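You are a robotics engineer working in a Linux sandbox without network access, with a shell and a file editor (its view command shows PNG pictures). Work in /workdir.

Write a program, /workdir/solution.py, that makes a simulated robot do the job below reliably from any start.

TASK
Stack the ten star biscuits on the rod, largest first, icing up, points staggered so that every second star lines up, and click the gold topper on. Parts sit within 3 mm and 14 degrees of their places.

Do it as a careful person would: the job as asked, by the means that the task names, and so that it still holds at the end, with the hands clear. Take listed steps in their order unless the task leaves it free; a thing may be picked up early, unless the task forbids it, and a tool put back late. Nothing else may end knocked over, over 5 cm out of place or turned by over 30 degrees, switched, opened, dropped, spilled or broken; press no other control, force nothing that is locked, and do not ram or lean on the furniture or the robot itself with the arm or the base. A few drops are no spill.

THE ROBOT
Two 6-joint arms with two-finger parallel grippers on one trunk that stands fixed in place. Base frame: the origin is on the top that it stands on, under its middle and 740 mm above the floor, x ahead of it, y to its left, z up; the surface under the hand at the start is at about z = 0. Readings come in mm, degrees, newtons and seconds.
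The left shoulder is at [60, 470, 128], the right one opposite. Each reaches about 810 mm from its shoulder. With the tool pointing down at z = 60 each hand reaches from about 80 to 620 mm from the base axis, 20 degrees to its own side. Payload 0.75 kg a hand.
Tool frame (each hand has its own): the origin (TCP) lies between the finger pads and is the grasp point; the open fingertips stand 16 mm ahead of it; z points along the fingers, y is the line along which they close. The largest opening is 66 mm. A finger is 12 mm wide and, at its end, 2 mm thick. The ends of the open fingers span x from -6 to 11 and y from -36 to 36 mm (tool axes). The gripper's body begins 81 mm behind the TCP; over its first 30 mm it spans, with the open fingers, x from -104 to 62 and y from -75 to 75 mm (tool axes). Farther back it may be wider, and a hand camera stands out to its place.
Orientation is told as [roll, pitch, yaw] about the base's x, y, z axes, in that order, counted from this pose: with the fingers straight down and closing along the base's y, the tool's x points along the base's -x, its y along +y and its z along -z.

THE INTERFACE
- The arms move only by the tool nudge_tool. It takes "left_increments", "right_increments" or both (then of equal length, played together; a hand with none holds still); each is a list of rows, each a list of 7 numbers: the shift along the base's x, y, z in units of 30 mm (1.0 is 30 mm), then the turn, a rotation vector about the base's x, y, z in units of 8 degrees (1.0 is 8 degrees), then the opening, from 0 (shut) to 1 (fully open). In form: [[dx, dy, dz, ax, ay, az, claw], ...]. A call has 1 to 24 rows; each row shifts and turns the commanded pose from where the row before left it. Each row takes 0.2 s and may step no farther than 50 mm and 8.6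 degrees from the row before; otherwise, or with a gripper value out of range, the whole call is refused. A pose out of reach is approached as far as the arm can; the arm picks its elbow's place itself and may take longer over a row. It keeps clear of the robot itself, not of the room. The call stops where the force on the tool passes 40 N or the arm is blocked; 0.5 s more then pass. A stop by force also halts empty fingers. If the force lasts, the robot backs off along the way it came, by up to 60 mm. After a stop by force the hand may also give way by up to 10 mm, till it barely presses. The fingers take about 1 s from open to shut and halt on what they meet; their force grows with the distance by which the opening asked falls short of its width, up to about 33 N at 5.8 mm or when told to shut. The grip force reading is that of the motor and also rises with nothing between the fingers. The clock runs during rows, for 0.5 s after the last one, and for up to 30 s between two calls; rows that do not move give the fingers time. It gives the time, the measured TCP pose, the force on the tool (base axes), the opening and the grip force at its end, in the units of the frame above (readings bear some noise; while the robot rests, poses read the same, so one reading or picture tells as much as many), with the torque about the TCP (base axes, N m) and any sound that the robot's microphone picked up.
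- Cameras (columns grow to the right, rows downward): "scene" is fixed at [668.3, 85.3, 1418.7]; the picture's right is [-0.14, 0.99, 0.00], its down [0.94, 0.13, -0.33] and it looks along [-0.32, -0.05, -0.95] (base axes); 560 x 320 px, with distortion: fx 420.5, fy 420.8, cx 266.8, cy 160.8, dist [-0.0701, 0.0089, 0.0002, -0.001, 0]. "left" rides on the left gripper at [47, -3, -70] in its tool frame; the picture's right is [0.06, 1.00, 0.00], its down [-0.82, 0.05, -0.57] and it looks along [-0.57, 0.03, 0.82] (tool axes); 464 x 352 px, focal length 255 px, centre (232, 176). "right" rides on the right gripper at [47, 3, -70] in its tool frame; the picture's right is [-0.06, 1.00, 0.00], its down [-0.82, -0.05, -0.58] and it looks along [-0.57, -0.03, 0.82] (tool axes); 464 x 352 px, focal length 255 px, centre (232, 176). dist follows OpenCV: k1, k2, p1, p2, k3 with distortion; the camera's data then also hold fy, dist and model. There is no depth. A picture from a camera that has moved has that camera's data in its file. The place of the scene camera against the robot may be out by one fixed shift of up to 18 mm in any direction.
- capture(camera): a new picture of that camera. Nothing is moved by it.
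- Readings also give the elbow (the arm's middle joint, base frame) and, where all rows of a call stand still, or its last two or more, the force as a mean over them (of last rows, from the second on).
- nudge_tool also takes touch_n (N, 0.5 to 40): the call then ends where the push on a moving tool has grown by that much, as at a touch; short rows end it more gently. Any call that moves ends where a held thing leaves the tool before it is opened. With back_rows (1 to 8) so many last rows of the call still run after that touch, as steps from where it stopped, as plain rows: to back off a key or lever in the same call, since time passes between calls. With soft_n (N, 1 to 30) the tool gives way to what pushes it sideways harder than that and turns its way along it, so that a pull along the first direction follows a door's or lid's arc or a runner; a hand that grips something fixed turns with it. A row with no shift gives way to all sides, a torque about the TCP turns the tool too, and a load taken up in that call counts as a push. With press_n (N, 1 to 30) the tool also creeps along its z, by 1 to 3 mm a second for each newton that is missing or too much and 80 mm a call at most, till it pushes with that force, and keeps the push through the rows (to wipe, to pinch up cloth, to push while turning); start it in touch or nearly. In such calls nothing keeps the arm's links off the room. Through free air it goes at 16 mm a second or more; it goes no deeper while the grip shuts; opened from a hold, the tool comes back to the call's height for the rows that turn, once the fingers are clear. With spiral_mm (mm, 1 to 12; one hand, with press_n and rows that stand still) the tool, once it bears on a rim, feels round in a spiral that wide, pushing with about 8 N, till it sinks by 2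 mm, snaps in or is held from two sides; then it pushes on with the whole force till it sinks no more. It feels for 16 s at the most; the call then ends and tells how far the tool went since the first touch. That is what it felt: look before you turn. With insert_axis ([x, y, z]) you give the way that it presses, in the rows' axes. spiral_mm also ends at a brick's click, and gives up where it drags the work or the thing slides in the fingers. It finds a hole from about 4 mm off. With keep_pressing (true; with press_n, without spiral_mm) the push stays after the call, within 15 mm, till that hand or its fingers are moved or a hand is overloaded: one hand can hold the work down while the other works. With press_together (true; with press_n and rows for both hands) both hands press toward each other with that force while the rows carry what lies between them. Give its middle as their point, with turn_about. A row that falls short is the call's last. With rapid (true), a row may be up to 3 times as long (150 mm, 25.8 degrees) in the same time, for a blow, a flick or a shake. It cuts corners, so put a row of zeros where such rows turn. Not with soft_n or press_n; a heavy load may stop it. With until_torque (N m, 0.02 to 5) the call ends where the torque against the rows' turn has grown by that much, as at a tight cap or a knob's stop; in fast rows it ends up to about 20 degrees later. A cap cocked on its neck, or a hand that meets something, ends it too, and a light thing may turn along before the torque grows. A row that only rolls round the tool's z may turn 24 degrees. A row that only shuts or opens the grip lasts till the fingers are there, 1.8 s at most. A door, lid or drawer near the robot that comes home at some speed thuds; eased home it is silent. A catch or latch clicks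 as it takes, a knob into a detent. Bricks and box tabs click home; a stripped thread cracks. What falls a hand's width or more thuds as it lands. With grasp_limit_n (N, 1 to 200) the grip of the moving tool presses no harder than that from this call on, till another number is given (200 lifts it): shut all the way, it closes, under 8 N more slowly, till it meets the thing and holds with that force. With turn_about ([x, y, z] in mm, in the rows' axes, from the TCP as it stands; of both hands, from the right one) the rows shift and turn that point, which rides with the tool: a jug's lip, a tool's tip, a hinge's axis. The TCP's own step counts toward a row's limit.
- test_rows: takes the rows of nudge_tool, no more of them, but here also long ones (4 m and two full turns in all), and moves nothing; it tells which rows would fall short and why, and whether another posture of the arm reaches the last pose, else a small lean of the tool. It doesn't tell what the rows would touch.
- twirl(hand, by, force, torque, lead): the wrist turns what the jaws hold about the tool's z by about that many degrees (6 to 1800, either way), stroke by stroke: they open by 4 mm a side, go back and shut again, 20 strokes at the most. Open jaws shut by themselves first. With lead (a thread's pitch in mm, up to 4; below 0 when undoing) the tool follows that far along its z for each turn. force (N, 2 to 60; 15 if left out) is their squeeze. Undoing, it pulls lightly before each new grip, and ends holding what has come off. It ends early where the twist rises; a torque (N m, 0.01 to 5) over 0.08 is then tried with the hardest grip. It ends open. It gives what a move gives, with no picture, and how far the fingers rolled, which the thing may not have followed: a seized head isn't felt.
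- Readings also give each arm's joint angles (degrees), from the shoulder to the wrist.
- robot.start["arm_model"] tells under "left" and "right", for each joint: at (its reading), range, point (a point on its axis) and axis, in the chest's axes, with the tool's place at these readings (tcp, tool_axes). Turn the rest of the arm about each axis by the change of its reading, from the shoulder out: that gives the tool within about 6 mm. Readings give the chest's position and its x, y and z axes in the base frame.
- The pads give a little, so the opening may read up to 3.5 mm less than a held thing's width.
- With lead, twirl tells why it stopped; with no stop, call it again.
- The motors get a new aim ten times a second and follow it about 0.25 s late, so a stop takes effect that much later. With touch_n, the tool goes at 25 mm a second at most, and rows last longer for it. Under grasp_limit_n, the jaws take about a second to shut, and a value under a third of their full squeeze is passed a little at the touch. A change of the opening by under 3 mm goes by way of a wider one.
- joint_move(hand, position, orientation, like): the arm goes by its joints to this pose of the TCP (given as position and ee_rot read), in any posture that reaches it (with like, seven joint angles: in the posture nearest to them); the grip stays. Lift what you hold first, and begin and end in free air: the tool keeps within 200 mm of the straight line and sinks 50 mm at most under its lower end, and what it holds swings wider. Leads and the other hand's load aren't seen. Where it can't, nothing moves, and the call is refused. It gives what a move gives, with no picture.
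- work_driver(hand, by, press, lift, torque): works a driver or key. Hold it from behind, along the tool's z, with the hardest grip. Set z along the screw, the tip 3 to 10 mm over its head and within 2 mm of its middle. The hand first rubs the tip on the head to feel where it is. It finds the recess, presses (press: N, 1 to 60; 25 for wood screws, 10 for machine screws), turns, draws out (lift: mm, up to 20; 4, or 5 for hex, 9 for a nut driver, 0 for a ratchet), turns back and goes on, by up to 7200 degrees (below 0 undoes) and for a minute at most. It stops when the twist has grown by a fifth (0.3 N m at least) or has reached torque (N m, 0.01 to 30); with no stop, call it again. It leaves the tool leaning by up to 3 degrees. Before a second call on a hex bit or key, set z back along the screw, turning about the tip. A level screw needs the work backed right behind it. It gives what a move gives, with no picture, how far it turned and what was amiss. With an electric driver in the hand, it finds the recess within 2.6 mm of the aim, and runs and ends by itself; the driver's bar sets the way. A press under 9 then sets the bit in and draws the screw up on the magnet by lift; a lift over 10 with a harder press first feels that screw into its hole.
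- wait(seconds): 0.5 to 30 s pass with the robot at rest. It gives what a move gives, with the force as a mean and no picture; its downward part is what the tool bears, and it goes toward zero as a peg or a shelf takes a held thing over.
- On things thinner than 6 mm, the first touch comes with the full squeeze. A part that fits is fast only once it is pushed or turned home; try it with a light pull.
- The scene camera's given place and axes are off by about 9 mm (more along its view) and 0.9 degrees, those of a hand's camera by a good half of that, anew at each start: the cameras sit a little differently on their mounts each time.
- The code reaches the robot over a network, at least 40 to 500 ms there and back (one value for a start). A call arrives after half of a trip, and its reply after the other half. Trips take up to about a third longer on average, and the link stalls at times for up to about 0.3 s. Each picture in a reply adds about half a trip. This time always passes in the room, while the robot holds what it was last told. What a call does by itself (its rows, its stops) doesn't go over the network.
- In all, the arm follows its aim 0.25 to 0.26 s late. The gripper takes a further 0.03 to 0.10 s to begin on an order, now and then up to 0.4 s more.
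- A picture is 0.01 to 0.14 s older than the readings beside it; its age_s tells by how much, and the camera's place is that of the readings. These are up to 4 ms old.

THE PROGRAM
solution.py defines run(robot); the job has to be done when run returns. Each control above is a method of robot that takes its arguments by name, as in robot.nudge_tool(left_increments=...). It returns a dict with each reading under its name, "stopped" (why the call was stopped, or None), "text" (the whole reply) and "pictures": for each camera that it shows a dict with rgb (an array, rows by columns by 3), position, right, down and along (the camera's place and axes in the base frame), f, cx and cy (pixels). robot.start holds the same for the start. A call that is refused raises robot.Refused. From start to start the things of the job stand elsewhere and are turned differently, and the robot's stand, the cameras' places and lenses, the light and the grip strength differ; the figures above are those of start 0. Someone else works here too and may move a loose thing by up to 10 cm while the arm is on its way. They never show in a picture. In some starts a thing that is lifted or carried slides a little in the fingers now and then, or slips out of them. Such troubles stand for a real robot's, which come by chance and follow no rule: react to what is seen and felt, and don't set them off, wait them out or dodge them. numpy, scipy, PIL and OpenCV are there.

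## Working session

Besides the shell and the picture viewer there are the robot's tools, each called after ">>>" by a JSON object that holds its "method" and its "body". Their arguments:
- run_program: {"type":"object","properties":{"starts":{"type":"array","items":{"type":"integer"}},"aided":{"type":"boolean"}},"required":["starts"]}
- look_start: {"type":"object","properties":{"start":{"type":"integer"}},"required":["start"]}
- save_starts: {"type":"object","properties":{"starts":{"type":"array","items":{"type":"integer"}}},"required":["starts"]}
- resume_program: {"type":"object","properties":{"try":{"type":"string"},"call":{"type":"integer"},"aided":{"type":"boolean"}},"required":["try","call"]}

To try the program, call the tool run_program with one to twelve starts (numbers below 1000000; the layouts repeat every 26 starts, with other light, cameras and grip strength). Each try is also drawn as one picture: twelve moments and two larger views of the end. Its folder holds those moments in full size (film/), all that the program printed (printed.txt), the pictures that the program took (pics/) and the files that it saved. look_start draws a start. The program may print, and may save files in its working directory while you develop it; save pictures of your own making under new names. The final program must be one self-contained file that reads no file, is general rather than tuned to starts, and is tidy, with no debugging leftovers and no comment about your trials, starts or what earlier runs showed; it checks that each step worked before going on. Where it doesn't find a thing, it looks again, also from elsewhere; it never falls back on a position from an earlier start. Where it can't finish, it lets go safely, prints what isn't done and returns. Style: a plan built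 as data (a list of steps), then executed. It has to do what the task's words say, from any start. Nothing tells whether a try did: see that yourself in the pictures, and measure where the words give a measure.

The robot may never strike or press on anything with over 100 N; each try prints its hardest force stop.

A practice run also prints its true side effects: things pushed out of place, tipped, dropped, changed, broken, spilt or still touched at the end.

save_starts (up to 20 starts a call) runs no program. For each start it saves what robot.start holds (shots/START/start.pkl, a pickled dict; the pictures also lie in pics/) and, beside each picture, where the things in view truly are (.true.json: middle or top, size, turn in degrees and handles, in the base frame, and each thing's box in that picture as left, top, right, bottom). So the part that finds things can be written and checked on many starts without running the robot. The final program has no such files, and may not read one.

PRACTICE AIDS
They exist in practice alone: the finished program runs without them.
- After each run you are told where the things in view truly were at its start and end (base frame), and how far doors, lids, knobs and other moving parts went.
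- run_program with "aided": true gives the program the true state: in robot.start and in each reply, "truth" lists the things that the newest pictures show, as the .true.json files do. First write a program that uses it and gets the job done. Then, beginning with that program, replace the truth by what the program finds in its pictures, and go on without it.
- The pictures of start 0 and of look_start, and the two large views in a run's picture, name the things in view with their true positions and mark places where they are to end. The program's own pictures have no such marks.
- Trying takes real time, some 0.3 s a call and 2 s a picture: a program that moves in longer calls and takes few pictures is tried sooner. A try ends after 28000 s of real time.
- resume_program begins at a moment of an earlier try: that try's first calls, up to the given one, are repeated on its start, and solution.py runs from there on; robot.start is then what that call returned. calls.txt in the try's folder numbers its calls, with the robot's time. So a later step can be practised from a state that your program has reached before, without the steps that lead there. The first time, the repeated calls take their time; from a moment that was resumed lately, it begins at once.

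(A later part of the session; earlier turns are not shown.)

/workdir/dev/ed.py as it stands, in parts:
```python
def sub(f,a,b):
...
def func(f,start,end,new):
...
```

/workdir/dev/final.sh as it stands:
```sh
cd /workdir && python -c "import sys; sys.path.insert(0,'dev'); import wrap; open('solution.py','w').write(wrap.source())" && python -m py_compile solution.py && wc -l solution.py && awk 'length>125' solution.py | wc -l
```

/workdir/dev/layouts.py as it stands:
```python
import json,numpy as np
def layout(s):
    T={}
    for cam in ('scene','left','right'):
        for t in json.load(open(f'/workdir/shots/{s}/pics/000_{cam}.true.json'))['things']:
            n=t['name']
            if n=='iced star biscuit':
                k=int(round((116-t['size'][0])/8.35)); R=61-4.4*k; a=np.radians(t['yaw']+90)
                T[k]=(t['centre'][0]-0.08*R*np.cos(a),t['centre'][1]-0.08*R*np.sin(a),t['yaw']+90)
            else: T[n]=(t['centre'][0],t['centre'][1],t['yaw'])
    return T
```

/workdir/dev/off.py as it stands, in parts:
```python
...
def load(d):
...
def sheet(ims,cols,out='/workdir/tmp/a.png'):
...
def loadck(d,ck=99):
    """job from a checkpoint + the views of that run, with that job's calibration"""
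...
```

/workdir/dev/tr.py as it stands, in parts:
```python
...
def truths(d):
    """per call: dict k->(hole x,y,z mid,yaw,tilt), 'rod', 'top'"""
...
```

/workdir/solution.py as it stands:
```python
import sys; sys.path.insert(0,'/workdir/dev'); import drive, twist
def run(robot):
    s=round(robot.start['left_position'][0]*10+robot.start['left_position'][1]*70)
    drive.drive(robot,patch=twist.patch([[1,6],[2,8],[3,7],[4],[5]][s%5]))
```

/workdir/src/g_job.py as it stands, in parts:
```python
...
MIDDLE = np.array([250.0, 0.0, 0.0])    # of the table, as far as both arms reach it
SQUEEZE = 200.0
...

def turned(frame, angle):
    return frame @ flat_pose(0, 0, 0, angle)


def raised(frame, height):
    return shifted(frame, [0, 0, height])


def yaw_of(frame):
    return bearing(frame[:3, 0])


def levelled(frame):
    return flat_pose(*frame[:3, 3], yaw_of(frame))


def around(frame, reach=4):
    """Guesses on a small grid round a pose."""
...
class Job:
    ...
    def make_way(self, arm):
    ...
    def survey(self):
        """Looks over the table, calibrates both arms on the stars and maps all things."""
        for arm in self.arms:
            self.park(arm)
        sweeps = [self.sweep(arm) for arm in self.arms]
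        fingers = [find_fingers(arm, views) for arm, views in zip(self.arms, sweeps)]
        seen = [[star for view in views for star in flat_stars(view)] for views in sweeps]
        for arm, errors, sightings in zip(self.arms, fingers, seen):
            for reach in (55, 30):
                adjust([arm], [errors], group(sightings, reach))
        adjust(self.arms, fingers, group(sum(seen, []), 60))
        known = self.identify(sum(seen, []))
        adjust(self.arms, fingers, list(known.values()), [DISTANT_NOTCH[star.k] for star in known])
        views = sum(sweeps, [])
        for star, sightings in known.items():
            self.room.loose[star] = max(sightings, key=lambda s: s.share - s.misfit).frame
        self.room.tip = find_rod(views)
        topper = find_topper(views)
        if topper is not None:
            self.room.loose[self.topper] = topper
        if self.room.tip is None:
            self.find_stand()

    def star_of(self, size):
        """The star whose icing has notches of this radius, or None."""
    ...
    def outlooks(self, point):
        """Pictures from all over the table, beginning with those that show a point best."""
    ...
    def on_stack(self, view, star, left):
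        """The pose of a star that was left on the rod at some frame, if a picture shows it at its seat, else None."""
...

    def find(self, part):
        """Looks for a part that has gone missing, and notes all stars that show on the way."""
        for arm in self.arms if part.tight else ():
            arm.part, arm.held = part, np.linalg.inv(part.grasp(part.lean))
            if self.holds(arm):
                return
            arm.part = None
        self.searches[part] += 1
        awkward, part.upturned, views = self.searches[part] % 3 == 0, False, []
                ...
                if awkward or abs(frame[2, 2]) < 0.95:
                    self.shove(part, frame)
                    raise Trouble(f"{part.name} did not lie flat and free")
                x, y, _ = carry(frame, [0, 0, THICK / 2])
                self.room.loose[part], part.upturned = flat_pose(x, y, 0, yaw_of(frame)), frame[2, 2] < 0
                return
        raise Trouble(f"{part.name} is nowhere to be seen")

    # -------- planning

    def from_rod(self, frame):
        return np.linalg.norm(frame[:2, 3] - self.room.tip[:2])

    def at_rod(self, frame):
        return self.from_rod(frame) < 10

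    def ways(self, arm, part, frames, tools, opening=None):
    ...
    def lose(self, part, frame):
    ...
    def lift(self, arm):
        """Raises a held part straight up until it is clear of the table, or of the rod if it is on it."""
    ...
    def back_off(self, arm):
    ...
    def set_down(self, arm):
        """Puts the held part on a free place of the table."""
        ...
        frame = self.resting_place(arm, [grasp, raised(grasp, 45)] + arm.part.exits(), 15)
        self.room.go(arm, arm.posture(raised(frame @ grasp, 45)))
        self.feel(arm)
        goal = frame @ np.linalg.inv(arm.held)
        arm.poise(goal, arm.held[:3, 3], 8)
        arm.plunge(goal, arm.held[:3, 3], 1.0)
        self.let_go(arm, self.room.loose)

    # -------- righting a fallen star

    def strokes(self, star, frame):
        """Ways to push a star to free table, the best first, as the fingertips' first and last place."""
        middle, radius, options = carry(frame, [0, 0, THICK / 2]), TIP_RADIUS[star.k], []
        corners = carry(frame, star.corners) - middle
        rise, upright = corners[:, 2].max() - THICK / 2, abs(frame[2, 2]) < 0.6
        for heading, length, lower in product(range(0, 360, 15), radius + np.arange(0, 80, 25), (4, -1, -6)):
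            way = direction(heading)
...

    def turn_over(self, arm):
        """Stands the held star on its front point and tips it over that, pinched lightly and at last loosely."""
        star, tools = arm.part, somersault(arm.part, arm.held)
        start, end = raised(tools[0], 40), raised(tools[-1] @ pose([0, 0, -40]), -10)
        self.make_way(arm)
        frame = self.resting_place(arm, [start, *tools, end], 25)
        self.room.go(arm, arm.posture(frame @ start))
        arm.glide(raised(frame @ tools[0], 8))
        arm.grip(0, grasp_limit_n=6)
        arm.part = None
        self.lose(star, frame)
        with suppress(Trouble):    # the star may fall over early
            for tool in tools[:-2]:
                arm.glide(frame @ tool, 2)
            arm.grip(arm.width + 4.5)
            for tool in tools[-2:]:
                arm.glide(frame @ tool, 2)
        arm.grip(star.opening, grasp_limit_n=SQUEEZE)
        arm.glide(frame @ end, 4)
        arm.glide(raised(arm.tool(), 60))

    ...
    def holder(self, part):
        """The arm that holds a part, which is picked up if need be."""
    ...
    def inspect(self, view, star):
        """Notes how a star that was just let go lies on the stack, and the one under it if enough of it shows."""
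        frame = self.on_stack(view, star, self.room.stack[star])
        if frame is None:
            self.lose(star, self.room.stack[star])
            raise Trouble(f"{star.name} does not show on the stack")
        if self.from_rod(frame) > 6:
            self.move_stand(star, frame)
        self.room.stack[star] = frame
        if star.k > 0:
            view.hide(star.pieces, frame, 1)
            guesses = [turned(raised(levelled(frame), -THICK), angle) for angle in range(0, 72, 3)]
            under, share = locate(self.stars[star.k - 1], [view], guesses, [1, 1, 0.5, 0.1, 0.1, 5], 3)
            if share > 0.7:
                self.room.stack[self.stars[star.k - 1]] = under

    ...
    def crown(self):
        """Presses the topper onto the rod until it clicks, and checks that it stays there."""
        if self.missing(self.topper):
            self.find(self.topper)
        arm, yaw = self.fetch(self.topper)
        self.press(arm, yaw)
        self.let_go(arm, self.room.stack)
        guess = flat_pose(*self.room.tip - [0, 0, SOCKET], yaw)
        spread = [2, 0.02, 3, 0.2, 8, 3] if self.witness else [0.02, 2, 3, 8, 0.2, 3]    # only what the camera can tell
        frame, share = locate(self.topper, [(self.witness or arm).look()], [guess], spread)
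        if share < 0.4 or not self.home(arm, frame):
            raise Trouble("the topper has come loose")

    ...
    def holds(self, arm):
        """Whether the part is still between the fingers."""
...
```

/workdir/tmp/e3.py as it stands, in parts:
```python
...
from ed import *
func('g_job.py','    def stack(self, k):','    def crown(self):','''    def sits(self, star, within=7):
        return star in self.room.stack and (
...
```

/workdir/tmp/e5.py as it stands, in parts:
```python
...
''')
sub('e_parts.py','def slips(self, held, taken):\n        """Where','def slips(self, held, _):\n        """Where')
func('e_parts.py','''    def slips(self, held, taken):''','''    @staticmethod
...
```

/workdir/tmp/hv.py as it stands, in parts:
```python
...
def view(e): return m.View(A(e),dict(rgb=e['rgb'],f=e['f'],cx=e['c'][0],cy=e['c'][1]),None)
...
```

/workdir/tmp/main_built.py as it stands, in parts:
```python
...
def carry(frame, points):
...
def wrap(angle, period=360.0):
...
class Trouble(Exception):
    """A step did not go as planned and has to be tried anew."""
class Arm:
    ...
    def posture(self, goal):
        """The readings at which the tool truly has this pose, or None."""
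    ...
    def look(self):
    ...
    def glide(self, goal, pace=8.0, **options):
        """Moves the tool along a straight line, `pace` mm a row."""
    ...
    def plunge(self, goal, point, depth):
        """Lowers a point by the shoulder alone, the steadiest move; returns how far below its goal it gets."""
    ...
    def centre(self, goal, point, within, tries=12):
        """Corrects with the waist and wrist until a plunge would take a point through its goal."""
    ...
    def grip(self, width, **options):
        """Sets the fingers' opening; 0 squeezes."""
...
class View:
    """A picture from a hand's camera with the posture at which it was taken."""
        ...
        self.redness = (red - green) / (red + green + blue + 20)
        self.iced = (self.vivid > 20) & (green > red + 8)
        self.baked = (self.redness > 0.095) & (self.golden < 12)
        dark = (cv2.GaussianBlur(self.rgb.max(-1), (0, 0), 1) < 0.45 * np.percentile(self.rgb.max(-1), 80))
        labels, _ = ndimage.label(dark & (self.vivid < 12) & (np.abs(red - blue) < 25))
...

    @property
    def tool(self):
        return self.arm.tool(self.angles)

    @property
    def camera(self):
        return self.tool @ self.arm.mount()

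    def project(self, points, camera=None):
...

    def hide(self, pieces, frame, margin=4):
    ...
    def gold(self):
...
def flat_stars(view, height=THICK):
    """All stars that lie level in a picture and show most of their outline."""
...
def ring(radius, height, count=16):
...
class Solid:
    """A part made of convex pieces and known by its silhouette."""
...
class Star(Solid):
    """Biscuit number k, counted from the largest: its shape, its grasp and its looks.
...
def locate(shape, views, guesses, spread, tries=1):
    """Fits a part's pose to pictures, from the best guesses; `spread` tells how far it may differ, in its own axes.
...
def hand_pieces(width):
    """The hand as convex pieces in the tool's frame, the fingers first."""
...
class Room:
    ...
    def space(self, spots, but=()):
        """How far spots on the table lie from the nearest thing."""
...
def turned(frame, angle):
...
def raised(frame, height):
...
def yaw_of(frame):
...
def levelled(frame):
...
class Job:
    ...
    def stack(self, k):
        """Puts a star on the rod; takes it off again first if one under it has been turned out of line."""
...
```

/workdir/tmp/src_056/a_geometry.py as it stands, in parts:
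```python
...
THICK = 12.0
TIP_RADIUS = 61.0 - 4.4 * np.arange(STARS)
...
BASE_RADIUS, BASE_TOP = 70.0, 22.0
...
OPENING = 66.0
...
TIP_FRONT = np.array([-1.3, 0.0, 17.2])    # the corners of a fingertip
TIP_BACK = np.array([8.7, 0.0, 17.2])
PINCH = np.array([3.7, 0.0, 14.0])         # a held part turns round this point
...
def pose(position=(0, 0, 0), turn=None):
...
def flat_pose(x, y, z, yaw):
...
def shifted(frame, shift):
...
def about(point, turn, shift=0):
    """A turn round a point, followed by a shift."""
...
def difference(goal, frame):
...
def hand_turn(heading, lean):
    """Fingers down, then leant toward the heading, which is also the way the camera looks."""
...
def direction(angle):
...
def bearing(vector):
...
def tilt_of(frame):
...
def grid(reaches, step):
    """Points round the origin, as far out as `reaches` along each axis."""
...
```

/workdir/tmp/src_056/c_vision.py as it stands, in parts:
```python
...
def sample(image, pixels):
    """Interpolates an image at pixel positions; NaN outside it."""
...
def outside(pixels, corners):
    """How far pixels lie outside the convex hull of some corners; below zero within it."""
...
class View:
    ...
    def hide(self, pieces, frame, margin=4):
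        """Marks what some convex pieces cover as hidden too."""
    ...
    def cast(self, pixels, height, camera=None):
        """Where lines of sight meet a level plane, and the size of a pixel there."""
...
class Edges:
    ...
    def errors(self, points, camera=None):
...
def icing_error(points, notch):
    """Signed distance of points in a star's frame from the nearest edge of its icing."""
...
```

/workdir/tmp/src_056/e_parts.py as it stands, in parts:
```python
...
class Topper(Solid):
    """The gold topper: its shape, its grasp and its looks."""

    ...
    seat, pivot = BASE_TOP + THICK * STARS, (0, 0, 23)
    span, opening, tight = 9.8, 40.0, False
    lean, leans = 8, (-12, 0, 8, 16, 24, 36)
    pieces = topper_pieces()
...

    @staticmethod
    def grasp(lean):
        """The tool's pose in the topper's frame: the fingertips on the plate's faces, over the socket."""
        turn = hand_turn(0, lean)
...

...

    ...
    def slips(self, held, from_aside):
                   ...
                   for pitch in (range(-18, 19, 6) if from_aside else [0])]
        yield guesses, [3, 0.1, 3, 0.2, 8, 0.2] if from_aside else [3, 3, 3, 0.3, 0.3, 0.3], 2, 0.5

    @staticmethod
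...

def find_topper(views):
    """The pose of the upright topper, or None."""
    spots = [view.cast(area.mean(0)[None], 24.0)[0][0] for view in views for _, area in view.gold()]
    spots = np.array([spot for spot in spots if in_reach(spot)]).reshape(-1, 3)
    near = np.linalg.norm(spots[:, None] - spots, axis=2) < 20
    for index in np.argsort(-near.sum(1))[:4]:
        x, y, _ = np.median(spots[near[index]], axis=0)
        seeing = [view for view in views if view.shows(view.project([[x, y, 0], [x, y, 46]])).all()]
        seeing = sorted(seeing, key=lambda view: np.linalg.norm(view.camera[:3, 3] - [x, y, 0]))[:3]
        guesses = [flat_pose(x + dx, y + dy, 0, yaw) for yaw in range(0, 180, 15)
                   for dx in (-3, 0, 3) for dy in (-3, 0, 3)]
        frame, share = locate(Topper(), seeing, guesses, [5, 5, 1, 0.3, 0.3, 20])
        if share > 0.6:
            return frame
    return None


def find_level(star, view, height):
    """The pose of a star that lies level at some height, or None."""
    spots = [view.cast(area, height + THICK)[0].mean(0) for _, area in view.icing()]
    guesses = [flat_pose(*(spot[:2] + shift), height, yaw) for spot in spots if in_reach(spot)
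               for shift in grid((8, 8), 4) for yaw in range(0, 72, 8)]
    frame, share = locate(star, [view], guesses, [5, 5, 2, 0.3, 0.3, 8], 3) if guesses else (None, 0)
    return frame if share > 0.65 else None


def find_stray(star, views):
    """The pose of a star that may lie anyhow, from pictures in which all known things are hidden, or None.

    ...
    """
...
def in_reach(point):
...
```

```bash
cd /workdir && bash dev/final.sh > /dev/null; python dev/lt.py 058_start132 368 392 5 | cut -c1-175; echo;  python dev/lt.py 058_start127 80 93 0 | cut -c1-175; echo; python dev/lt.py 058_start127 104 115 0 | cut -c1-175
```

```text
[368] grip 52.4 -> 52.5 0.1
[369] glide z=36.0 err [0.8 -2.9 2.4 -0.5 -0.2 -0.1] F [-0.2 -4.2 -7.3]
[370] glide z=82.1 err [1.5 -4.4 5. -0.7 -0.1 0.1] F [0. -0.9 -7.4]
[370] choose star 6 left [206.46 -17.24 80.42 0.02 -0.04 -104.63] lean 18 cost 0.8
[373] star 6 [206.5 -17.7 80.5 0.2 -0.2 -103.9] 0.90 in hand [20.6 3. -71.3 2.5 -6.8 0.6] w 65.8 || 211.4 -16.3 88 -32 0 | 211 -15 77 -78 0
[374] glide z=123.6 err [-0.3 -0.7 4. 0.4 -0.4 -0.6] F [6. -15.5 0.6]
[375] star 6 [206.2 -18. 79.9 0.3 0.1 -104.] 0.83 in hand [14.4 -0.5 -46.7 -1.4 -4.1 0.5] w 56.7 || 211.4 -16.3 88 -32 0 | 211 -15 77 -78 0
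[376] plunge -4.5 err [-1. -0.4 6.8 0.8 -0.8 -0.4] F [0. 2.7 3.8]
[376] centre err [-1. -0.4 6.8 0.8 -0.8 -0.4] q [70. 20. 87. 9. 56. -37.]
[377] plunge 3.0 err [-1.4 -0.7 -3.7 0.1 0.2 -0.4] F [-1.8 4.8 2.4]
[378] glide z=102.2 err [-1.6 -0.6 -2. 0. 0.3 -0.] F [1.9 -1.4 6.4]
[378] plunge 0.0 err [-1.6 -0.6 -0.4 0. 0.3 -0.] F [1.9 -1.4 6.4]
[379] grip 0.0 -> 43.1 28.6
[380] TROUBLE the left arm was stopped: stopped in row 14 (left hand): the held thing left the tool; the commanded pose is no
[381] grip 0.0 -> 0.0 19.9
[382] grip 56.8 -> 56.5 0.0
[383] glide z=177.8 err [0.4 -0.6 -1.7 -0.2 0.2 -0.3] F [0.2 -2.1 -7.7]
[384] glide z=219.2 err [1.3 -0.2 1.1 0.1 -0.2 -0.1] F [0.1 -1.4 -6.6]
[387] star 6 [207.8 -16.1 83.3 0.1 0.1 -106.] 0.95 in hand [307.2 -33.2 -210.7 -0.6 -4.3 -173.9] w 66.1 || 211.4 -16.3 88 -34 0 | 211 -15 77 -78 0
[387] choose star 6 left [207.78 -16.07 83.35 0.12 0.06 -34.04] lean 18 cost 1.3
[390] star 6 [205.8 -17.8 80.9 0. -0.4 -33.8] 0.92 in hand [19.3 -5.5 -68.3 -0.9 -7. 0.1] w 65.6 || 211.4 -16.3 88 -34 0 | 211 -15 77 -78 0
[391] glide z=124.0 err [-0.5 -0. -4.2 0.4 0.5 -0.1] F [1.4 -2.5 5.6]
[392] star 6 [205.9 -17.8 80.4 -0. -0.3 -34.] 0.92 in hand [14.3 0.9 -38.2 0.8 -5.7 -0.2] w 56.5 || 211.4 -16.3 88 -34 0 | 211 -15 77 -78 0

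[80] star 1 [254.2 -106.5 146. -0.6 0.2 -0.4] 0.96 in hand [13.9 0.7 -28.1 -4.6 3.4 3.] w 63.8 || 255.4 -108.6 154 71 1 | 254 -110 77 106 0
[81] plunge 4.5 err [0.3 -0.1 -5.1 -0.6 0.1 -0.3] F [0.2 2.2 4.8]
[82] star 1 [254.4 -106.9 145. -0.6 0.2 -0.4] 0.91 in hand [13.9 0.6 -28.1 -4.6 3.4 3.] w 63.8 || 255.4 -108.6 153 71 1 | 254 -110 77 106 0
[82] PROBE star 1 right True
[83] glide z=151.8 err [-1. -1.3 -3.5 -0.4 0.4 -0.] F [0.8 2.5 3.7]
[84] star 1 [254.3 -108. 121.2 -0.4 0.4 -0.1] 0.93 in hand [13.9 0.6 -28.1 -4.6 3.4 3.] w 63.8 || 254.5 -109.6 129 72 1 | 254 -110 77 106 0
[85] glide z=128.7 err [-0.3 -0.8 0.3 0.1 -0.2 -0.2] F [-0.5 3.2 5.4]
[86] star 1 [255. -107.5 101.8 0. -0.1 -0.2] 0.93 in hand [13.9 0.7 -28.2 -4.6 3.4 3.] w 63.8 || 255.5 -109.6 110 72 1 | 254 -110 77 106 0
[87] glide z=109.3 err [-0.1 -1.1 -0.3 0. -0.2 0.2] F [-2.6 3.2 5.2]
[88] star 1 [255.1 -107.8 81.8 0. -0.2 0.2] 0.96 in hand [13.8 0.7 -28.2 -4.6 3.5 3.] w 63.8 || 255.5 -109.6 90 72 1 | 254 -110 77 106 0
[89] glide z=89.4 err [-0.4 -1.5 -0.4 0. -0.3 0.3] F [-0.4 4.7 6.]
[90] star 1 [254.8 -108.2 61.8 -0.1 -0.3 0.3] 0.93 in hand [13.8 0.7 -28.2 -4.6 3.4 3.] w 63.9 || 254.5 -109.6 70 72 0 | 254 -110 77 106 0
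[91] TROUBLE the right arm was stopped: stopped in row 4 (right hand): the held thing left the tool; the commanded pose is no
[92] grip 0.0 -> 0.2 24.3
[93] grip 66.0 -> 66.1 0.1

[104] glide z=42.5 err [-0.6 -1.5 -2.5 -0.1 0.1 0.3] F [1.8 4. 4.8]
[105] star 2 [349.4 98.5 -1.4 -0.1 -0.5 77.7] 1.00 in hand [11.4 2.1 -43.2 0. 7.1 -0.4] w 65.8 || 254.3 -108.6 28 70 0 | 255 -109 77 106 0
[106] plunge -4.5 err [-0.7 -1.4 0.1 -0.3 -0.4 0.5] F [-9.2 -14.8 0.6]
[107] star 2 [349.3 98.5 -1.2 -0.1 -0.5 77.8] 1.00 in hand [14.7 1.3 -32. -0.3 6.4 -0.5] w 65.8 || 254.3 -108.6 28 70 0 | 255 -109 77 106 0
[109] centre err [0.3 0.1 -0.3 0.1 -0.6 0.1] q [59. 42. 70. 14. 41. -27.]
[110] plunge 3.0 err [-0.5 0.5 -3.7 0.2 -0.2 0.1] F [-0.9 -1.6 3.]
[111] glide z=21.3 err [0.6 0.2 -1.8 0.3 0.1 0.1] F [-8.5 -12.6 1.4]
[111] plunge 0.0 err [0.6 0.2 -0.3 0.3 0.1 0.1] F [-8.5 -12.6 1.4]
[112] grip 0.0 -> 61.2 32.8
[113] TROUBLE the right arm was stopped: stopped in row 9 (right hand): the held thing left the tool; the commanded pose is n
[114] grip 0.0 -> 0.0 23.9
[115] grip 66.0 -> 65.8 0.1
```

```bash
cd /workdir && cat > tmp/bl2.py <<'EOF'
import sys,time; sys.path.insert(0,'/workdir/dev')
from off import *
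from tr import truths
import glob
data=[]
for d in sorted(x[5:] for x in glob.glob('runs/05[78]_*')):
    job,views=loadck(d,11); T=truths('runs/'+d)
    for k in range(1,10):
        n,j=pickle.load(open(f'runs/{d}/ck{k+2}.pkl','rb'))
        if k-1 not in T[n] or k not in T[n]: continue
        a,p,q,w=views.raw[n]; a=j.arms[a.side=='right']; a.reply=None; a.mate=None
        data.append((d,k,a,p,q,w,j.room.stack[j.stars[k]],T[n][k-1][3]-T[n][k][3]))
pickle.dump(data,open('tmp/below.pkl','wb'))
ims=[]
for d,k,a,p,q,w,F,true in data:
    if abs(m.wrap(true-36,72))>9 or (k==9 and d in('057_start115','057_start118','057_start122','057_start116')):
        v=m.View(a,p,q); c=v.project(F[:3,3]).astype(int); im=np.pad(p['rgb'][:,:,::-1],((80,80),(80,80),(0,0)))[c[1]+10:c[1]+150,c[0]+10:c[0]+150]
        ims.append(cv2.resize(im,None,fx=2.2,fy=2.2,interpolation=cv2.INTER_CUBIC)); print(d,k,m.wrap(true-36,72))
sheet(ims,4)
EOF
timeout 550 python tmp/bl2.py
```

```text
057_start115 9 1.0
057_start116 9 0.0
057_start118 9 1.0
057_start122 9 1.0
058_start123 3 -15.0
058_start123 7 -16.0
058_start123 8 15.0
058_start124 2 -17.0
058_start124 8 -16.0
058_start124 9 16.0
058_start125 3 -16.0
058_start125 7 -16.0
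058_start126 3 -15.0
058_start126 7 -15.0
058_start126 8 15.0
058_start127 3 -16.0
058_start127 7 -16.0
058_start128 3 -16.0
058_start128 7 -16.0
058_start128 8 17.0
058_start129 1 -17.0
058_start129 6 -15.0
058_start130 4 -16.0
058_start131 2 -16.0
058_start131 8 -16.0
058_start131 9 15.0
058_start132 5 -16.0
```

View /workdir/tmp/a.png

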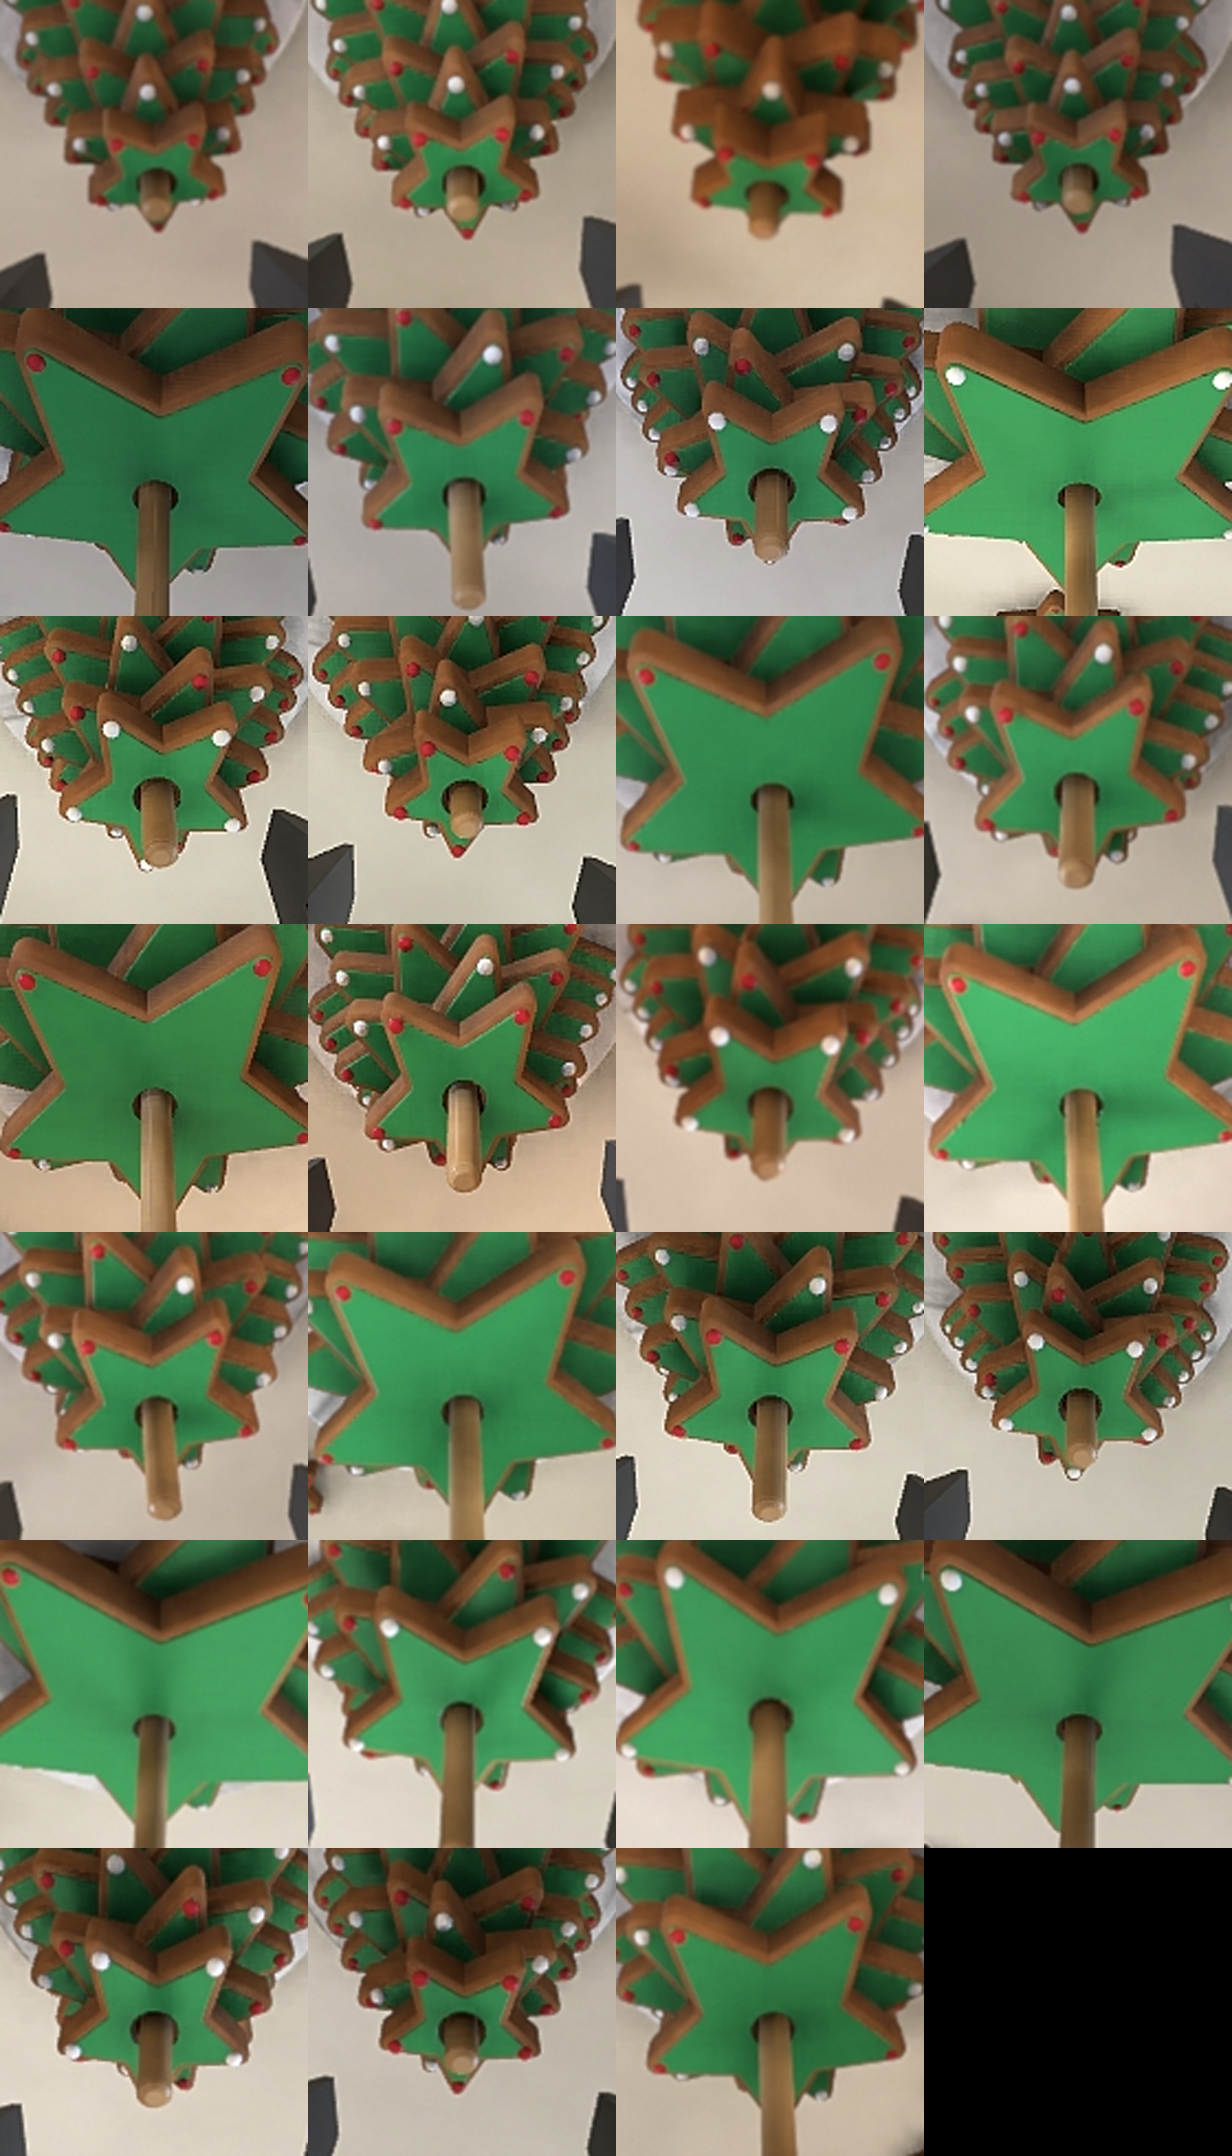

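```bash
cd /workdir && sed -n 135,175p src/c_vision.py | grep -n -A12 "def icing_error" ; cat > tmp/bl3.py <<'EOF'
import sys,time; sys.path.insert(0,'/workdir/dev')
from off import *
data=pickle.load(open('tmp/below.pkl','rb')); S=[m.Star(k) for k in range(10)]; R=[]
def turn_under(star,view,frame):
    rows,cols=np.nonzero(~view.hidden); pixels=np.c_[cols,rows]+0.5
    pixels=pixels[m.outside(pixels,view.project(m.carry(frame,np.vstack([m.ring(m.TIP_RADIUS[star.k],h) for h in (0,12)]))))<0]
    pixels=pixels[::1+len(pixels)//3000]
    iced=m.sample(view.iced*1.0,pixels)
    def agreement(f):
        inside=m.Solid.errors(star,view,pixels,np.linalg.inv(view.camera)@f)[0]<0
        icing=m.icing_error(view.cast(pixels,12,np.linalg.inv(f)@view.camera)[0],star.notch)<0
        return iced[inside&icing].mean()-iced[inside&~icing].mean()
    fs=[m.turned(frame,a) for a in range(0,72,2)]; sc=np.nan_to_num([agreement(f) for f in fs])
    return fs[np.argmax(sc)],max(sc)
for d,k,a,p,q,w,F,true in data:
    v=m.View(a,p,q); v.hide(S[k].pieces,F,1); B=m.raised(m.levelled(F),-12)
    f,share=m.locate(S[k-1],[v],[m.turned(B,x) for x in range(0,72,3)],[1,1,0.5,0.1,0.1,5],3)
    g,sc=turn_under(S[k-1],v,B)
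    R.append((k,m.wrap(true-36,72),m.wrap(m.yaw_of(f)-m.yaw_of(F)-true,72),share,m.wrap(m.yaw_of(g)-m.yaw_of(F)-true,72),sc))
R=np.array(R); print(len(R)); print(R[(abs(R[:,2])>2.5)|(abs(R[:,4])>3.5)|((abs(R[:,1])>9)&(R[:,0]>6))])
EOF
timeout 550 python tmp/bl3.py 2>&1 | tail -40
```

```text
37:def icing_error(points, notch):
38-    """Signed distance of points in a star's frame from the nearest edge of its icing."""
39-    radius = np.hypot(points[:, 0], points[:, 1])
40-    angle = np.abs(wrap(np.arctan2(points[:, 1], points[:, 0]), 0.4 * np.pi))
41-    flank = radius * np.sin(angle + FLANK) - notch * np.sin(0.2 * np.pi + FLANK)
180
[[  9.    -1.   -10.56   0.53   1.     0.54]
 [  9.     1.    10.75   0.18   3.     0.45]
 [  9.     1.     3.77   0.33   1.     0.6 ]
 [  3.   -15.    15.51   0.75  15.     0.62]
 [  7.   -16.    15.83   0.67  16.     0.48]
 [  8.    15.    -3.55   0.67   1.     0.59]
 [  2.   -17.    16.94   0.72  17.     0.67]
 [  8.   -16.    18.32   0.83  16.     0.46]
 [  9.    16.    -1.39   0.5    0.     0.56]
 [  3.   -16.    15.92   0.73  16.     0.56]
 [  7.   -16.    15.81   0.67  16.     0.52]
 [  3.   -15.    15.62   0.71  15.     0.59]
 [  7.   -15.    15.61   0.7   17.     0.48]
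 [  8.    15.    -0.62   0.56   1.     0.55]
 [  9.     0.    10.93   0.42   2.     0.59]
 [  3.   -16.    16.38   0.71  18.     0.56]
 [  7.   -16.    16.05   0.74  14.     0.4 ]
 [  3.   -16.    15.91   0.72  16.     0.54]
 [  7.   -16.    15.87   0.72  16.     0.51]
 [  8.    17.    -3.57   0.61   1.     0.62]
 [  1.   -17.    16.08   0.75  15.     0.64]
 [  6.   -15.    16.04   0.67  17.     0.56]
 [  4.   -16.    15.93   0.71  16.     0.57]
 [  2.   -16.    15.4    0.67  16.     0.62]
 [  8.   -16.    17.93   0.72  18.     0.32]
 [  9.    15.    -3.72   0.61   1.     0.52]
 [  5.   -16.    16.42   0.82  16.     0.56]]
```

```bash
cd /workdir && sed -n 60,125p src/a_geometry.py
```

```text
def shifted(frame, shift):
    return pose(shift) @ frame


def nudged(frame, change):
    """The frame shifted by change[:3] and turned about its origin by change[3:]."""
    return pose(frame[:3, 3] + change[:3], spin(change[3:]) @ frame[:3, :3])


def about(point, turn, shift=0):
    """A turn round a point, followed by a shift."""
    return pose(np.add(point, shift), spin(turn)) @ pose(np.negative(point))


def difference(goal, frame):
    return np.r_[goal[:3, 3] - frame[:3, 3], spin_of(goal[:3, :3] @ frame[:3, :3].T)]


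def carry(frame, points):
    return np.asarray(points) @ frame[:3, :3].T + frame[:3, 3]


def hand_turn(heading, lean):
    """Fingers down, then leant toward the heading, which is also the way the camera looks."""
    return spin([0, 0, heading]) @ spin([0, -lean, 0]) @ HAND_DOWN


def direction(angle):
    return np.array([np.cos(np.radians(angle)), np.sin(np.radians(angle)), 0.0])


def bearing(vector):
    return np.degrees(np.arctan2(vector[1], vector[0]))


def wrap(angle, period=360.0):
    return (angle + period / 2) % period - period / 2


def tilt_of(frame):
    return np.degrees(np.arccos(np.clip(frame[2, 2], -1, 1)))


def lean_of(held):
    """How far the hand leans against a part that it holds."""
    return np.degrees(np.arctan2(held[2, 0], -held[2, 2]))


def grid(reaches, step):
    """Points round the origin, as far out as `reaches` along each axis."""
    return np.array(list(product(*(np.arange(-(reach // step), reach // step + 1) * step for reach in reaches))), float)


def solve(residuals, start, scales=(3.0, 1.0), rounds=5):
    """Gauss-Newton fit.  `residuals` gives (data, priors); outliers in the data count less."""
    x = np.array(start, float)
    for scale in scales:
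        for _ in range(rounds):
            data, priors = residuals(x)
            values = np.r_[data, priors]
            slopes = np.array([np.concatenate(residuals(x + step)) - values
                               for step in np.eye(len(x)) * 1e-4]).T / 1e-4
            weights = np.r_[1 / (1 + (data / scale) ** 2), np.ones(len(priors))]
            normal = slopes.T @ (slopes * weights[:, None]) + 1e-6 * np.eye(len(x))
```

```bash
cd /workdir && cp -r src tmp/src_058 && cat > tmp/e4.py <<'EOF'
import sys; sys.path.insert(0,'dev')
from ed import *
# ---- lower star
sub('e_parts.py','''def find_stray(star, views):''','''def find_turn(star, view, frame):
    """The frame of a mostly hidden star, turned about its hole until its icing lies on the picture's, or None."""
    pixels = np.argwhere(~view.hidden)[:, ::-1] + 0.5
    drum = np.vstack([ring(TIP_RADIUS[star.k], height) for height in (0, THICK)])
    pixels = pixels[outside(pixels, view.project(carry(frame, drum))) < 0]
    iced, best = sample(view.iced * 1.0, pixels), (0.3, None)
    for guess in (turned(frame, angle) for angle in range(0, 72, 2)):
        camera = np.linalg.inv(guess) @ view.camera
        biscuit = Solid.errors(star, view, pixels, np.linalg.inv(camera))[0] < 0
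        icing = biscuit & (icing_error(view.cast(pixels, THICK, camera)[0], star.notch) < 0)
        contrast = np.subtract(*(iced[area].sum() / (area.sum() + 1) for area in (icing, biscuit & ~icing)))
        if contrast > best[0]:
            best = (contrast, guess)
    return best[1]


def find_stray(star, views):''')
sub('g_job.py','''            view.hide(star.pieces, frame, 1)
            guesses = [turned(raised(levelled(frame), -THICK), angle) for angle in range(0, 72, 3)]
            under, share = locate(self.stars[star.k - 1], [view], guesses, [1, 1, 0.5, 0.1, 0.1, 5], 3)
            if share > 0.7:
''','''            view.hide(star.pieces, frame, 1)
            under = find_turn(self.stars[star.k - 1], view, raised(levelled(frame), -THICK))
            if under is not None:
''')
helpers='''def turned(frame, angle):
    return frame @ flat_pose(0, 0, 0, angle)


def raised(frame, height):
    return shifted(frame, [0, 0, height])


def yaw_of(frame):
    return bearing(frame[:3, 0])


def levelled(frame):
    return flat_pose(*frame[:3, 3], yaw_of(frame))


'''
sub('g_job.py',helpers,'')
sub('a_geometry.py','def tilt_of(frame):',helpers+'def tilt_of(frame):')
# ---- fallen topper
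sub('e_parts.py','''    span, opening, tight = 9.8, 40.0, False
''','''    span, tight = 9.8, False
''')
sub('e_parts.py','''    @staticmethod
    def grasp(lean):
        """The tool's pose in the topper's frame''','''    @property
    def opening(self):
        return 60.0 if self.upturned else 40.0

    @staticmethod
    def grasp(lean):
        """The tool's pose in the topper's frame''')
sub('e_parts.py','''        yield guesses, [3, 0.1, 3, 0.2, 8, 0.2] if from_aside else [3, 3, 3, 0.3, 0.3, 0.3], 2, 0.5
''','''        turn = 6 if self.upturned else 0.3
        yield guesses, [3, 0.1, 3, 0.2, 8, 0.2] if from_aside else [3, 3, 3, turn, turn, turn], 2, 0.5
        if self.upturned:
            yield [held @ about(self.pivot, turn, shift) for turn in grid((15, 15, 15), 15)
                   for shift in grid((4, 4, 4), 4)], [4, 4, 4, 10, 10, 10], 4, 0.5
''')
func('e_parts.py','def find_topper(views):','def find_level(','''def find_topper(views):
    """The pose of the topper, wherever and however it lies, or None."""
    blobs = [(view, area.mean(0)[None]) for view in views for _, area in view.gold()]
    spots = np.array([[view.cast(pixel, height)[0][0] for view, pixel in blobs] for height in range(6, 190, 3)])
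    if len(blobs) < 3:
        return None
    agreement = np.exp(-(np.linalg.norm(spots[:, None] - spots[:, :, None], axis=3) / 10) ** 2)
    for _ in range(3):
        level, first = np.unravel_index(agreement.sum(2).argmax(), spots.shape[:2])
        members = np.flatnonzero(agreement[level, first] > 0.1)
        if len(members) < 3:
            break
        middle, agreement[:, members] = np.median(spots[level, members], axis=0), 0
        seeing = sorted({blobs[member][0] for member in members}, key=lambda view: np.linalg.norm(view.camera[:3, 3] - middle))
        upright = [flat_pose(*middle[:2] + shift, 0, yaw) for yaw in range(0, 180, 15) for shift in grid((3, 3), 3)]
        frame, share = locate(Topper(), seeing[:4], upright, [5, 5, 1, 0.3, 0.3, 20])
        if share < 0.6:
            turns = Rotation.random(500, np.random.default_rng(len(views))).as_matrix()
            anyhow = [pose(middle, turn) @ pose([0, 0, -21]) for turn in turns]
            frame, share = locate(Topper(), seeing[:4], anyhow, [5, 5, 5, 20, 20, 20], 6)
        if share >= 0.6 and in_reach(middle):
            return frame
    return None


''')
func('g_job.py','    def find(self, part):','    # -------- planning','''    def find(self, star):
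        """Looks for a star that has gone missing, and notes all others that show on the way."""
        for arm in self.arms if star.tight else ():
            arm.part, arm.held = star, np.linalg.inv(star.grasp(star.lean))
            if self.holds(arm):
                return
            arm.part = None
        self.searches[star] += 1
        awkward, star.upturned, views = self.searches[star] % 3 == 0, False, []
        left = self.last_seen.get(star, pose(MIDDLE))
        for view in self.outlooks(left[:3, 3] * [1, 1, 0]):
            views.append(view)
            for sighting in flat_stars(view):
                seen = self.star_of(sighting.place[3])
                on_table = in_reach(sighting.place) and self.from_rod(sighting.frame) > BASE_RADIUS
                if seen and on_table and seen not in self.room.stack and not (seen is star and awkward):
                    self.room.loose[seen] = sighting.frame
            if star in self.room.loose:
                return
            frame = self.on_stack(view, star, left) if self.from_rod(left) < 15 else None
            if frame is not None:
                self.room.stack[star] = frame
                return
            self.room.hide(view)
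            frame = find_stray(star, views[-12:]) if len(views) % 2 == 0 else None
            if frame is not None and not self.at_rod(frame):
                if awkward or abs(frame[2, 2]) < 0.95:
                    self.shove(star, frame)
                    raise Trouble(f"{star.name} did not lie flat and free")
                x, y, _ = carry(frame, [0, 0, THICK / 2])
                self.room.loose[star], star.upturned = flat_pose(x, y, 0, yaw_of(frame)), frame[2, 2] < 0
                return
        raise Trouble(f"{star.name} is nowhere to be seen")

    def seek_topper(self):
        """Looks for the topper when it has gone missing, and takes it up if it has fallen over."""
        topper, views = self.topper, []
        for view in self.outlooks(self.last_seen.get(topper, pose(MIDDLE))[:3, 3] * [1, 1, 0]):
            views.append(view)
            frame = find_topper(views)
            if frame is not None:
                topper.upturned = tilt_of(frame) > 20
                (self.room.stack if self.at_rod(frame) else self.room.loose)[topper] = levelled(frame)
                if topper.upturned:
                    self.pick_fallen(frame)
                return
        raise Trouble("the topper is nowhere to be seen")

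''')
func('g_job.py','    # -------- righting a fallen star','    def turn_over(','''    # -------- righting a fallen part

    def strokes(self, part, frame):
        """Ways to push a part to free table, the best first, as the fingertips' first and last place."""
        middle, options = carry(frame, part.corners.mean(0)), []
        corners = carry(frame, part.corners) - middle
        radius, rise = np.linalg.norm(corners, axis=1).max(), corners[:, 2].max() - THICK / 2
        for heading, length, lower in product(range(0, 360, 15), radius + np.arange(0, 80, 25), (4, -1, -6)):
            way = direction(heading)
            path = middle + np.outer(np.linspace(0.2, 1, 5), length * way)
            crowding = np.maximum(0, radius + 10 - self.room.space(path, [part]))
            cost = crowding.mean() + 2 * crowding[-1] + length / 10 + np.linalg.norm(path[-1] - MIDDLE) / 15 - lower
            if part in self.stars and abs(frame[2, 2]) < 0.6:    # it falls with that side up from which it is pushed
                cost += 50 * np.linalg.norm(way + frame[:3, 2])
            level = np.r_[middle[:2], max(4, middle[2] + 0.4 * rise - lower)]
            options.append((cost, level + ((corners @ way).min() - 13 - rise / 4) * way, level + (length - 0.4 * radius) * way))
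        return [stroke for _, *stroke in sorted(options, key=lambda option: option[0])]

    def shove(self, part, frame):
        """Pushes a part over, or off what it lies on, with the shut fingers."""
        self.room.loose[part] = frame
        try:
            for start, end in self.strokes(part, frame)[:150]:
                options = []
                for arm, heading, lean in product(self.arms, range(0, 360, 45), (0, 25)):
                    tool = pose(turn=hand_turn(heading, lean)) @ pose(-(TIP_FRONT + TIP_BACK) / 2)
                    tools = [shifted(tool, spot) for spot in (start + [0, 0, 60], *np.linspace(start, end, 4))]
                    options += [(cost, arm, tools) for cost, _ in self.ways(arm, part, [np.eye(4)], tools, 0)]
                if options:
                    _, arm, tools = min(options, key=lambda option: option[0])
                    self.make_way(arm)
                    arm.grip(0)
                    self.room.go(arm, arm.posture(tools[0]))
                    for tool in (tools[1], tools[-1]):
                        arm.glide(tool, 5)
                    frame = pose(end)
                    self.back_off(arm)
                    return
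        finally:
            self.lose(part, frame)

    def pick_fallen(self, frame):
        """Takes the fallen topper by its plate, from near enough its top for the hand to stand it up."""
        topper, options = self.topper, []
        body = np.vstack(hand_pieces(topper.opening)[2:])
        self.lose(topper, frame)
        for arm, heading, lean in product(self.arms, range(0, 360, 90), range(-54, 67, 6)):
            grasp = pose([0, 0, 33], hand_turn(heading, lean)) @ pose(-PINCH)
            tool = frame @ grasp
            if abs(tool[2, 1]) < 0.35 and carry(tool, body)[:, 2].min() > 7:
                ways = self.ways(arm, topper, [np.eye(4)], [tool, raised(tool, 45)])
                options += [(cost + ((lean - 6) / 25) ** 2, arm, grasp) for cost, _ in ways]
        if not options or len(self.vain) > 2:
            self.vain = []
            self.shove(topper, frame)
            raise Trouble("the topper did not lie free")
        _, arm, grasp = min(options, key=lambda option: option[0])
        self.make_way(arm)
        self.vain.append(arm.posture(frame @ grasp))
        arm.claw = topper.opening / OPENING
        self.room.go(arm, arm.posture(raised(frame @ grasp, 45)))
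        for height in (18, 1.5):
            frame, share = locate(topper, [arm.look()], around(frame), [4, 4, 4, 4, 4, 4], 2)
            if share < 0.45:
                raise Trouble("the topper is not where it was")
            arm.glide(raised(frame @ grasp, height), 3)
        arm.centre(frame @ grasp, PINCH, 1.5)
        arm.plunge(frame @ grasp, PINCH, -1)
        arm.grip(0, grasp_limit_n=SQUEEZE)
        arm.part, arm.held = topper, np.linalg.inv(arm.tool()) @ frame
        self.lift(arm)
        self.vain = []

''')
sub('g_job.py','''            self.find(self.topper)
''','''            self.seek_topper()
        if self.topper.upturned:
            self.set_down(self.holder(self.topper))
            self.topper.upturned = False
''')
sub('g_job.py','''        if topper is not None:
            self.room.loose[self.topper] = topper
''','''        if topper is not None:
            self.room.loose[self.topper] = levelled(topper)
''')
EOF
python tmp/e4.py && cat > tmp/ft.py <<'EOF'
"""survey topper search on recorded runs"""
import sys,time; sys.path.insert(0,'/workdir/dev')
from off import *
from tr import truths
import glob
for d in sorted(x[5:] for x in glob.glob('runs/'+sys.argv[1])):
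    job,views=loadck(d,1); T=truths('runs/'+d); n1=pickle.load(open(f'runs/{d}/ck1.pkl','rb'))[0]
    vs=[views[n] for n in views if n<=n1]; seen=[]; loc=m.locate
    def spy(*a,**kw):
        r=loc(*a,**kw); seen.append((len(a[1]),round(float(r[1]),2))); return r
    m.locate=spy; t=time.time(); f=m.find_topper(vs); m.locate=loc
    old=job.room.loose.get(job.topper)
    print(d,None if f is None else m.difference(f,old).round(1),seen,sum(len(v.gold()) for v in vs),'%.1fs'%(time.time()-t),flush=True)
EOF
timeout 550 python tmp/ft.py '05[78]_*'
```

```text
057_start108 [-0.1 -0.   0.2 -0.   0.1 -0.2] [(4, 1.0)] 9 0.7s
057_start114 [0.  0.  0.  0.1 0.1 0.2] [(4, 0.99)] 13 0.8s
057_start115 [-0.3  0.1  0.5  0.1 -0.   0.2] [(4, 0.99)] 11 0.8s
057_start116 [-0.   0.  -0.  -0.  -0.   0.2] [(4, 1.0)] 6 0.7s
057_start117 [-0.  -0.2  0.4 -0.   0.1  0. ] [(4, 1.0)] 9 0.7s
057_start118 [ 0.  -0.1  0.8 -0.1 -0.2 -0.1] [(4, 0.95)] 6 0.7s
057_start119 [ 0.  -0.   0.7 -0.   0.1  0.2] [(4, 1.0)] 8 0.7s
057_start120 [ 1.  -0.4 -1.6 -0.1  0.3 -0. ] [(4, 0.95)] 10 0.7s
057_start121 [ 0.  -2.3  4.2  0.3  0.4  1.4] [(4, 0.91)] 11 0.7s
057_start122 [-0.  -0.5  1.   0.1 -0.   0.2] [(4, 0.91)] 8 0.7s
058_start123 [-0.   0.1 -0.1 -0.1  0.1 -0.1] [(4, 0.98)] 8 0.7s
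058_start124 [-0.1 -0.2 -0.4 -0.1  0.2  0. ] [(4, 1.0)] 12 0.7s
058_start125 [-0.2 -0.  -0.1 -0.   0.1 -0. ] [(4, 0.98)] 7 0.7s
058_start126 [-0.1 -0.1 -0.1  0.  -0.2  0. ] [(4, 0.99)] 11 0.7s
058_start127 [ 0.1  0.1 -0.2  0.2  0.   0.2] [(4, 0.97)] 10 0.7s
058_start128 [ 0.4  0.1  0.5 -0.   0.2  0.1] [(4, 0.97)] 5 0.6s
058_start129 [-0.3  0.1  0.3  0.   0.1 -0.4] [(4, 1.0)] 10 0.7s
058_start130 [ 0.2 -0.6  0.7 -0.  -0.1 -0.7] [(4, 0.75)] 14 0.8s
058_start131 [-0.   0.  -0.1  0.  -0.1  0.6] [(4, 1.0)] 5 0.7s
058_start132 [-0.3  0.3  0.8 -0.  -0.   0.6] [(4, 1.0)] 10 0.7s
```

```bash
cd /workdir && sed -i 's/m.difference(f,old).round(1),seen/f[:3,3].round(1),old[:3,3].round(1),seen/' tmp/ft.py && timeout 550 python tmp/ft.py '057_start12[01]'; grep "locate the topper" runs/057_start121/log.txt | head -5 | cut -c1-150
```

```text
057_start120 [304.5 161.4   0.6] [303.5 161.8   2.2] [(4, 0.95)] 10 0.7s
057_start121 [104.4 -44.8   0.3] [104.4 -42.5  -3.9] [(4, 0.91)] 11 0.7s
[52]   locate the topper [104.4 -42.5  -3.9  -0.4  -0.4  64.1] 1.00 in hand [ 315.9   55.8 -139.7  -13.9  -43.7   26.1] w 66.3
[491]   locate the topper [ 105.4  -44.4    3.9    0.3    0.2 -116.2] 1.00 in hand [ 17.6   6.2 -84.5  -0.2  -8.5  -0.3] w 65.6
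[493]   locate the topper [ 105.4  -44.3    4.4   -0.     0.4 -115.8] 1.00 in hand [  9.9   0.6 -61.   -0.1  -7.9   0.5] w 40.1
[497]   locate the topper [ 106.1  -46.7   44.9    0.6    0.1 -115.8] 1.00 in hand [  8.7  -0.1 -39.1   0.   -7.9  -0.1] w 9.1
[500]   locate the topper [225.8 -43.8 171.2   1.   -0.5 -74.9] 0.97 in hand [  8.9  -0.1 -39.3  -0.2  -7.7  -0.1] w 9.1
```

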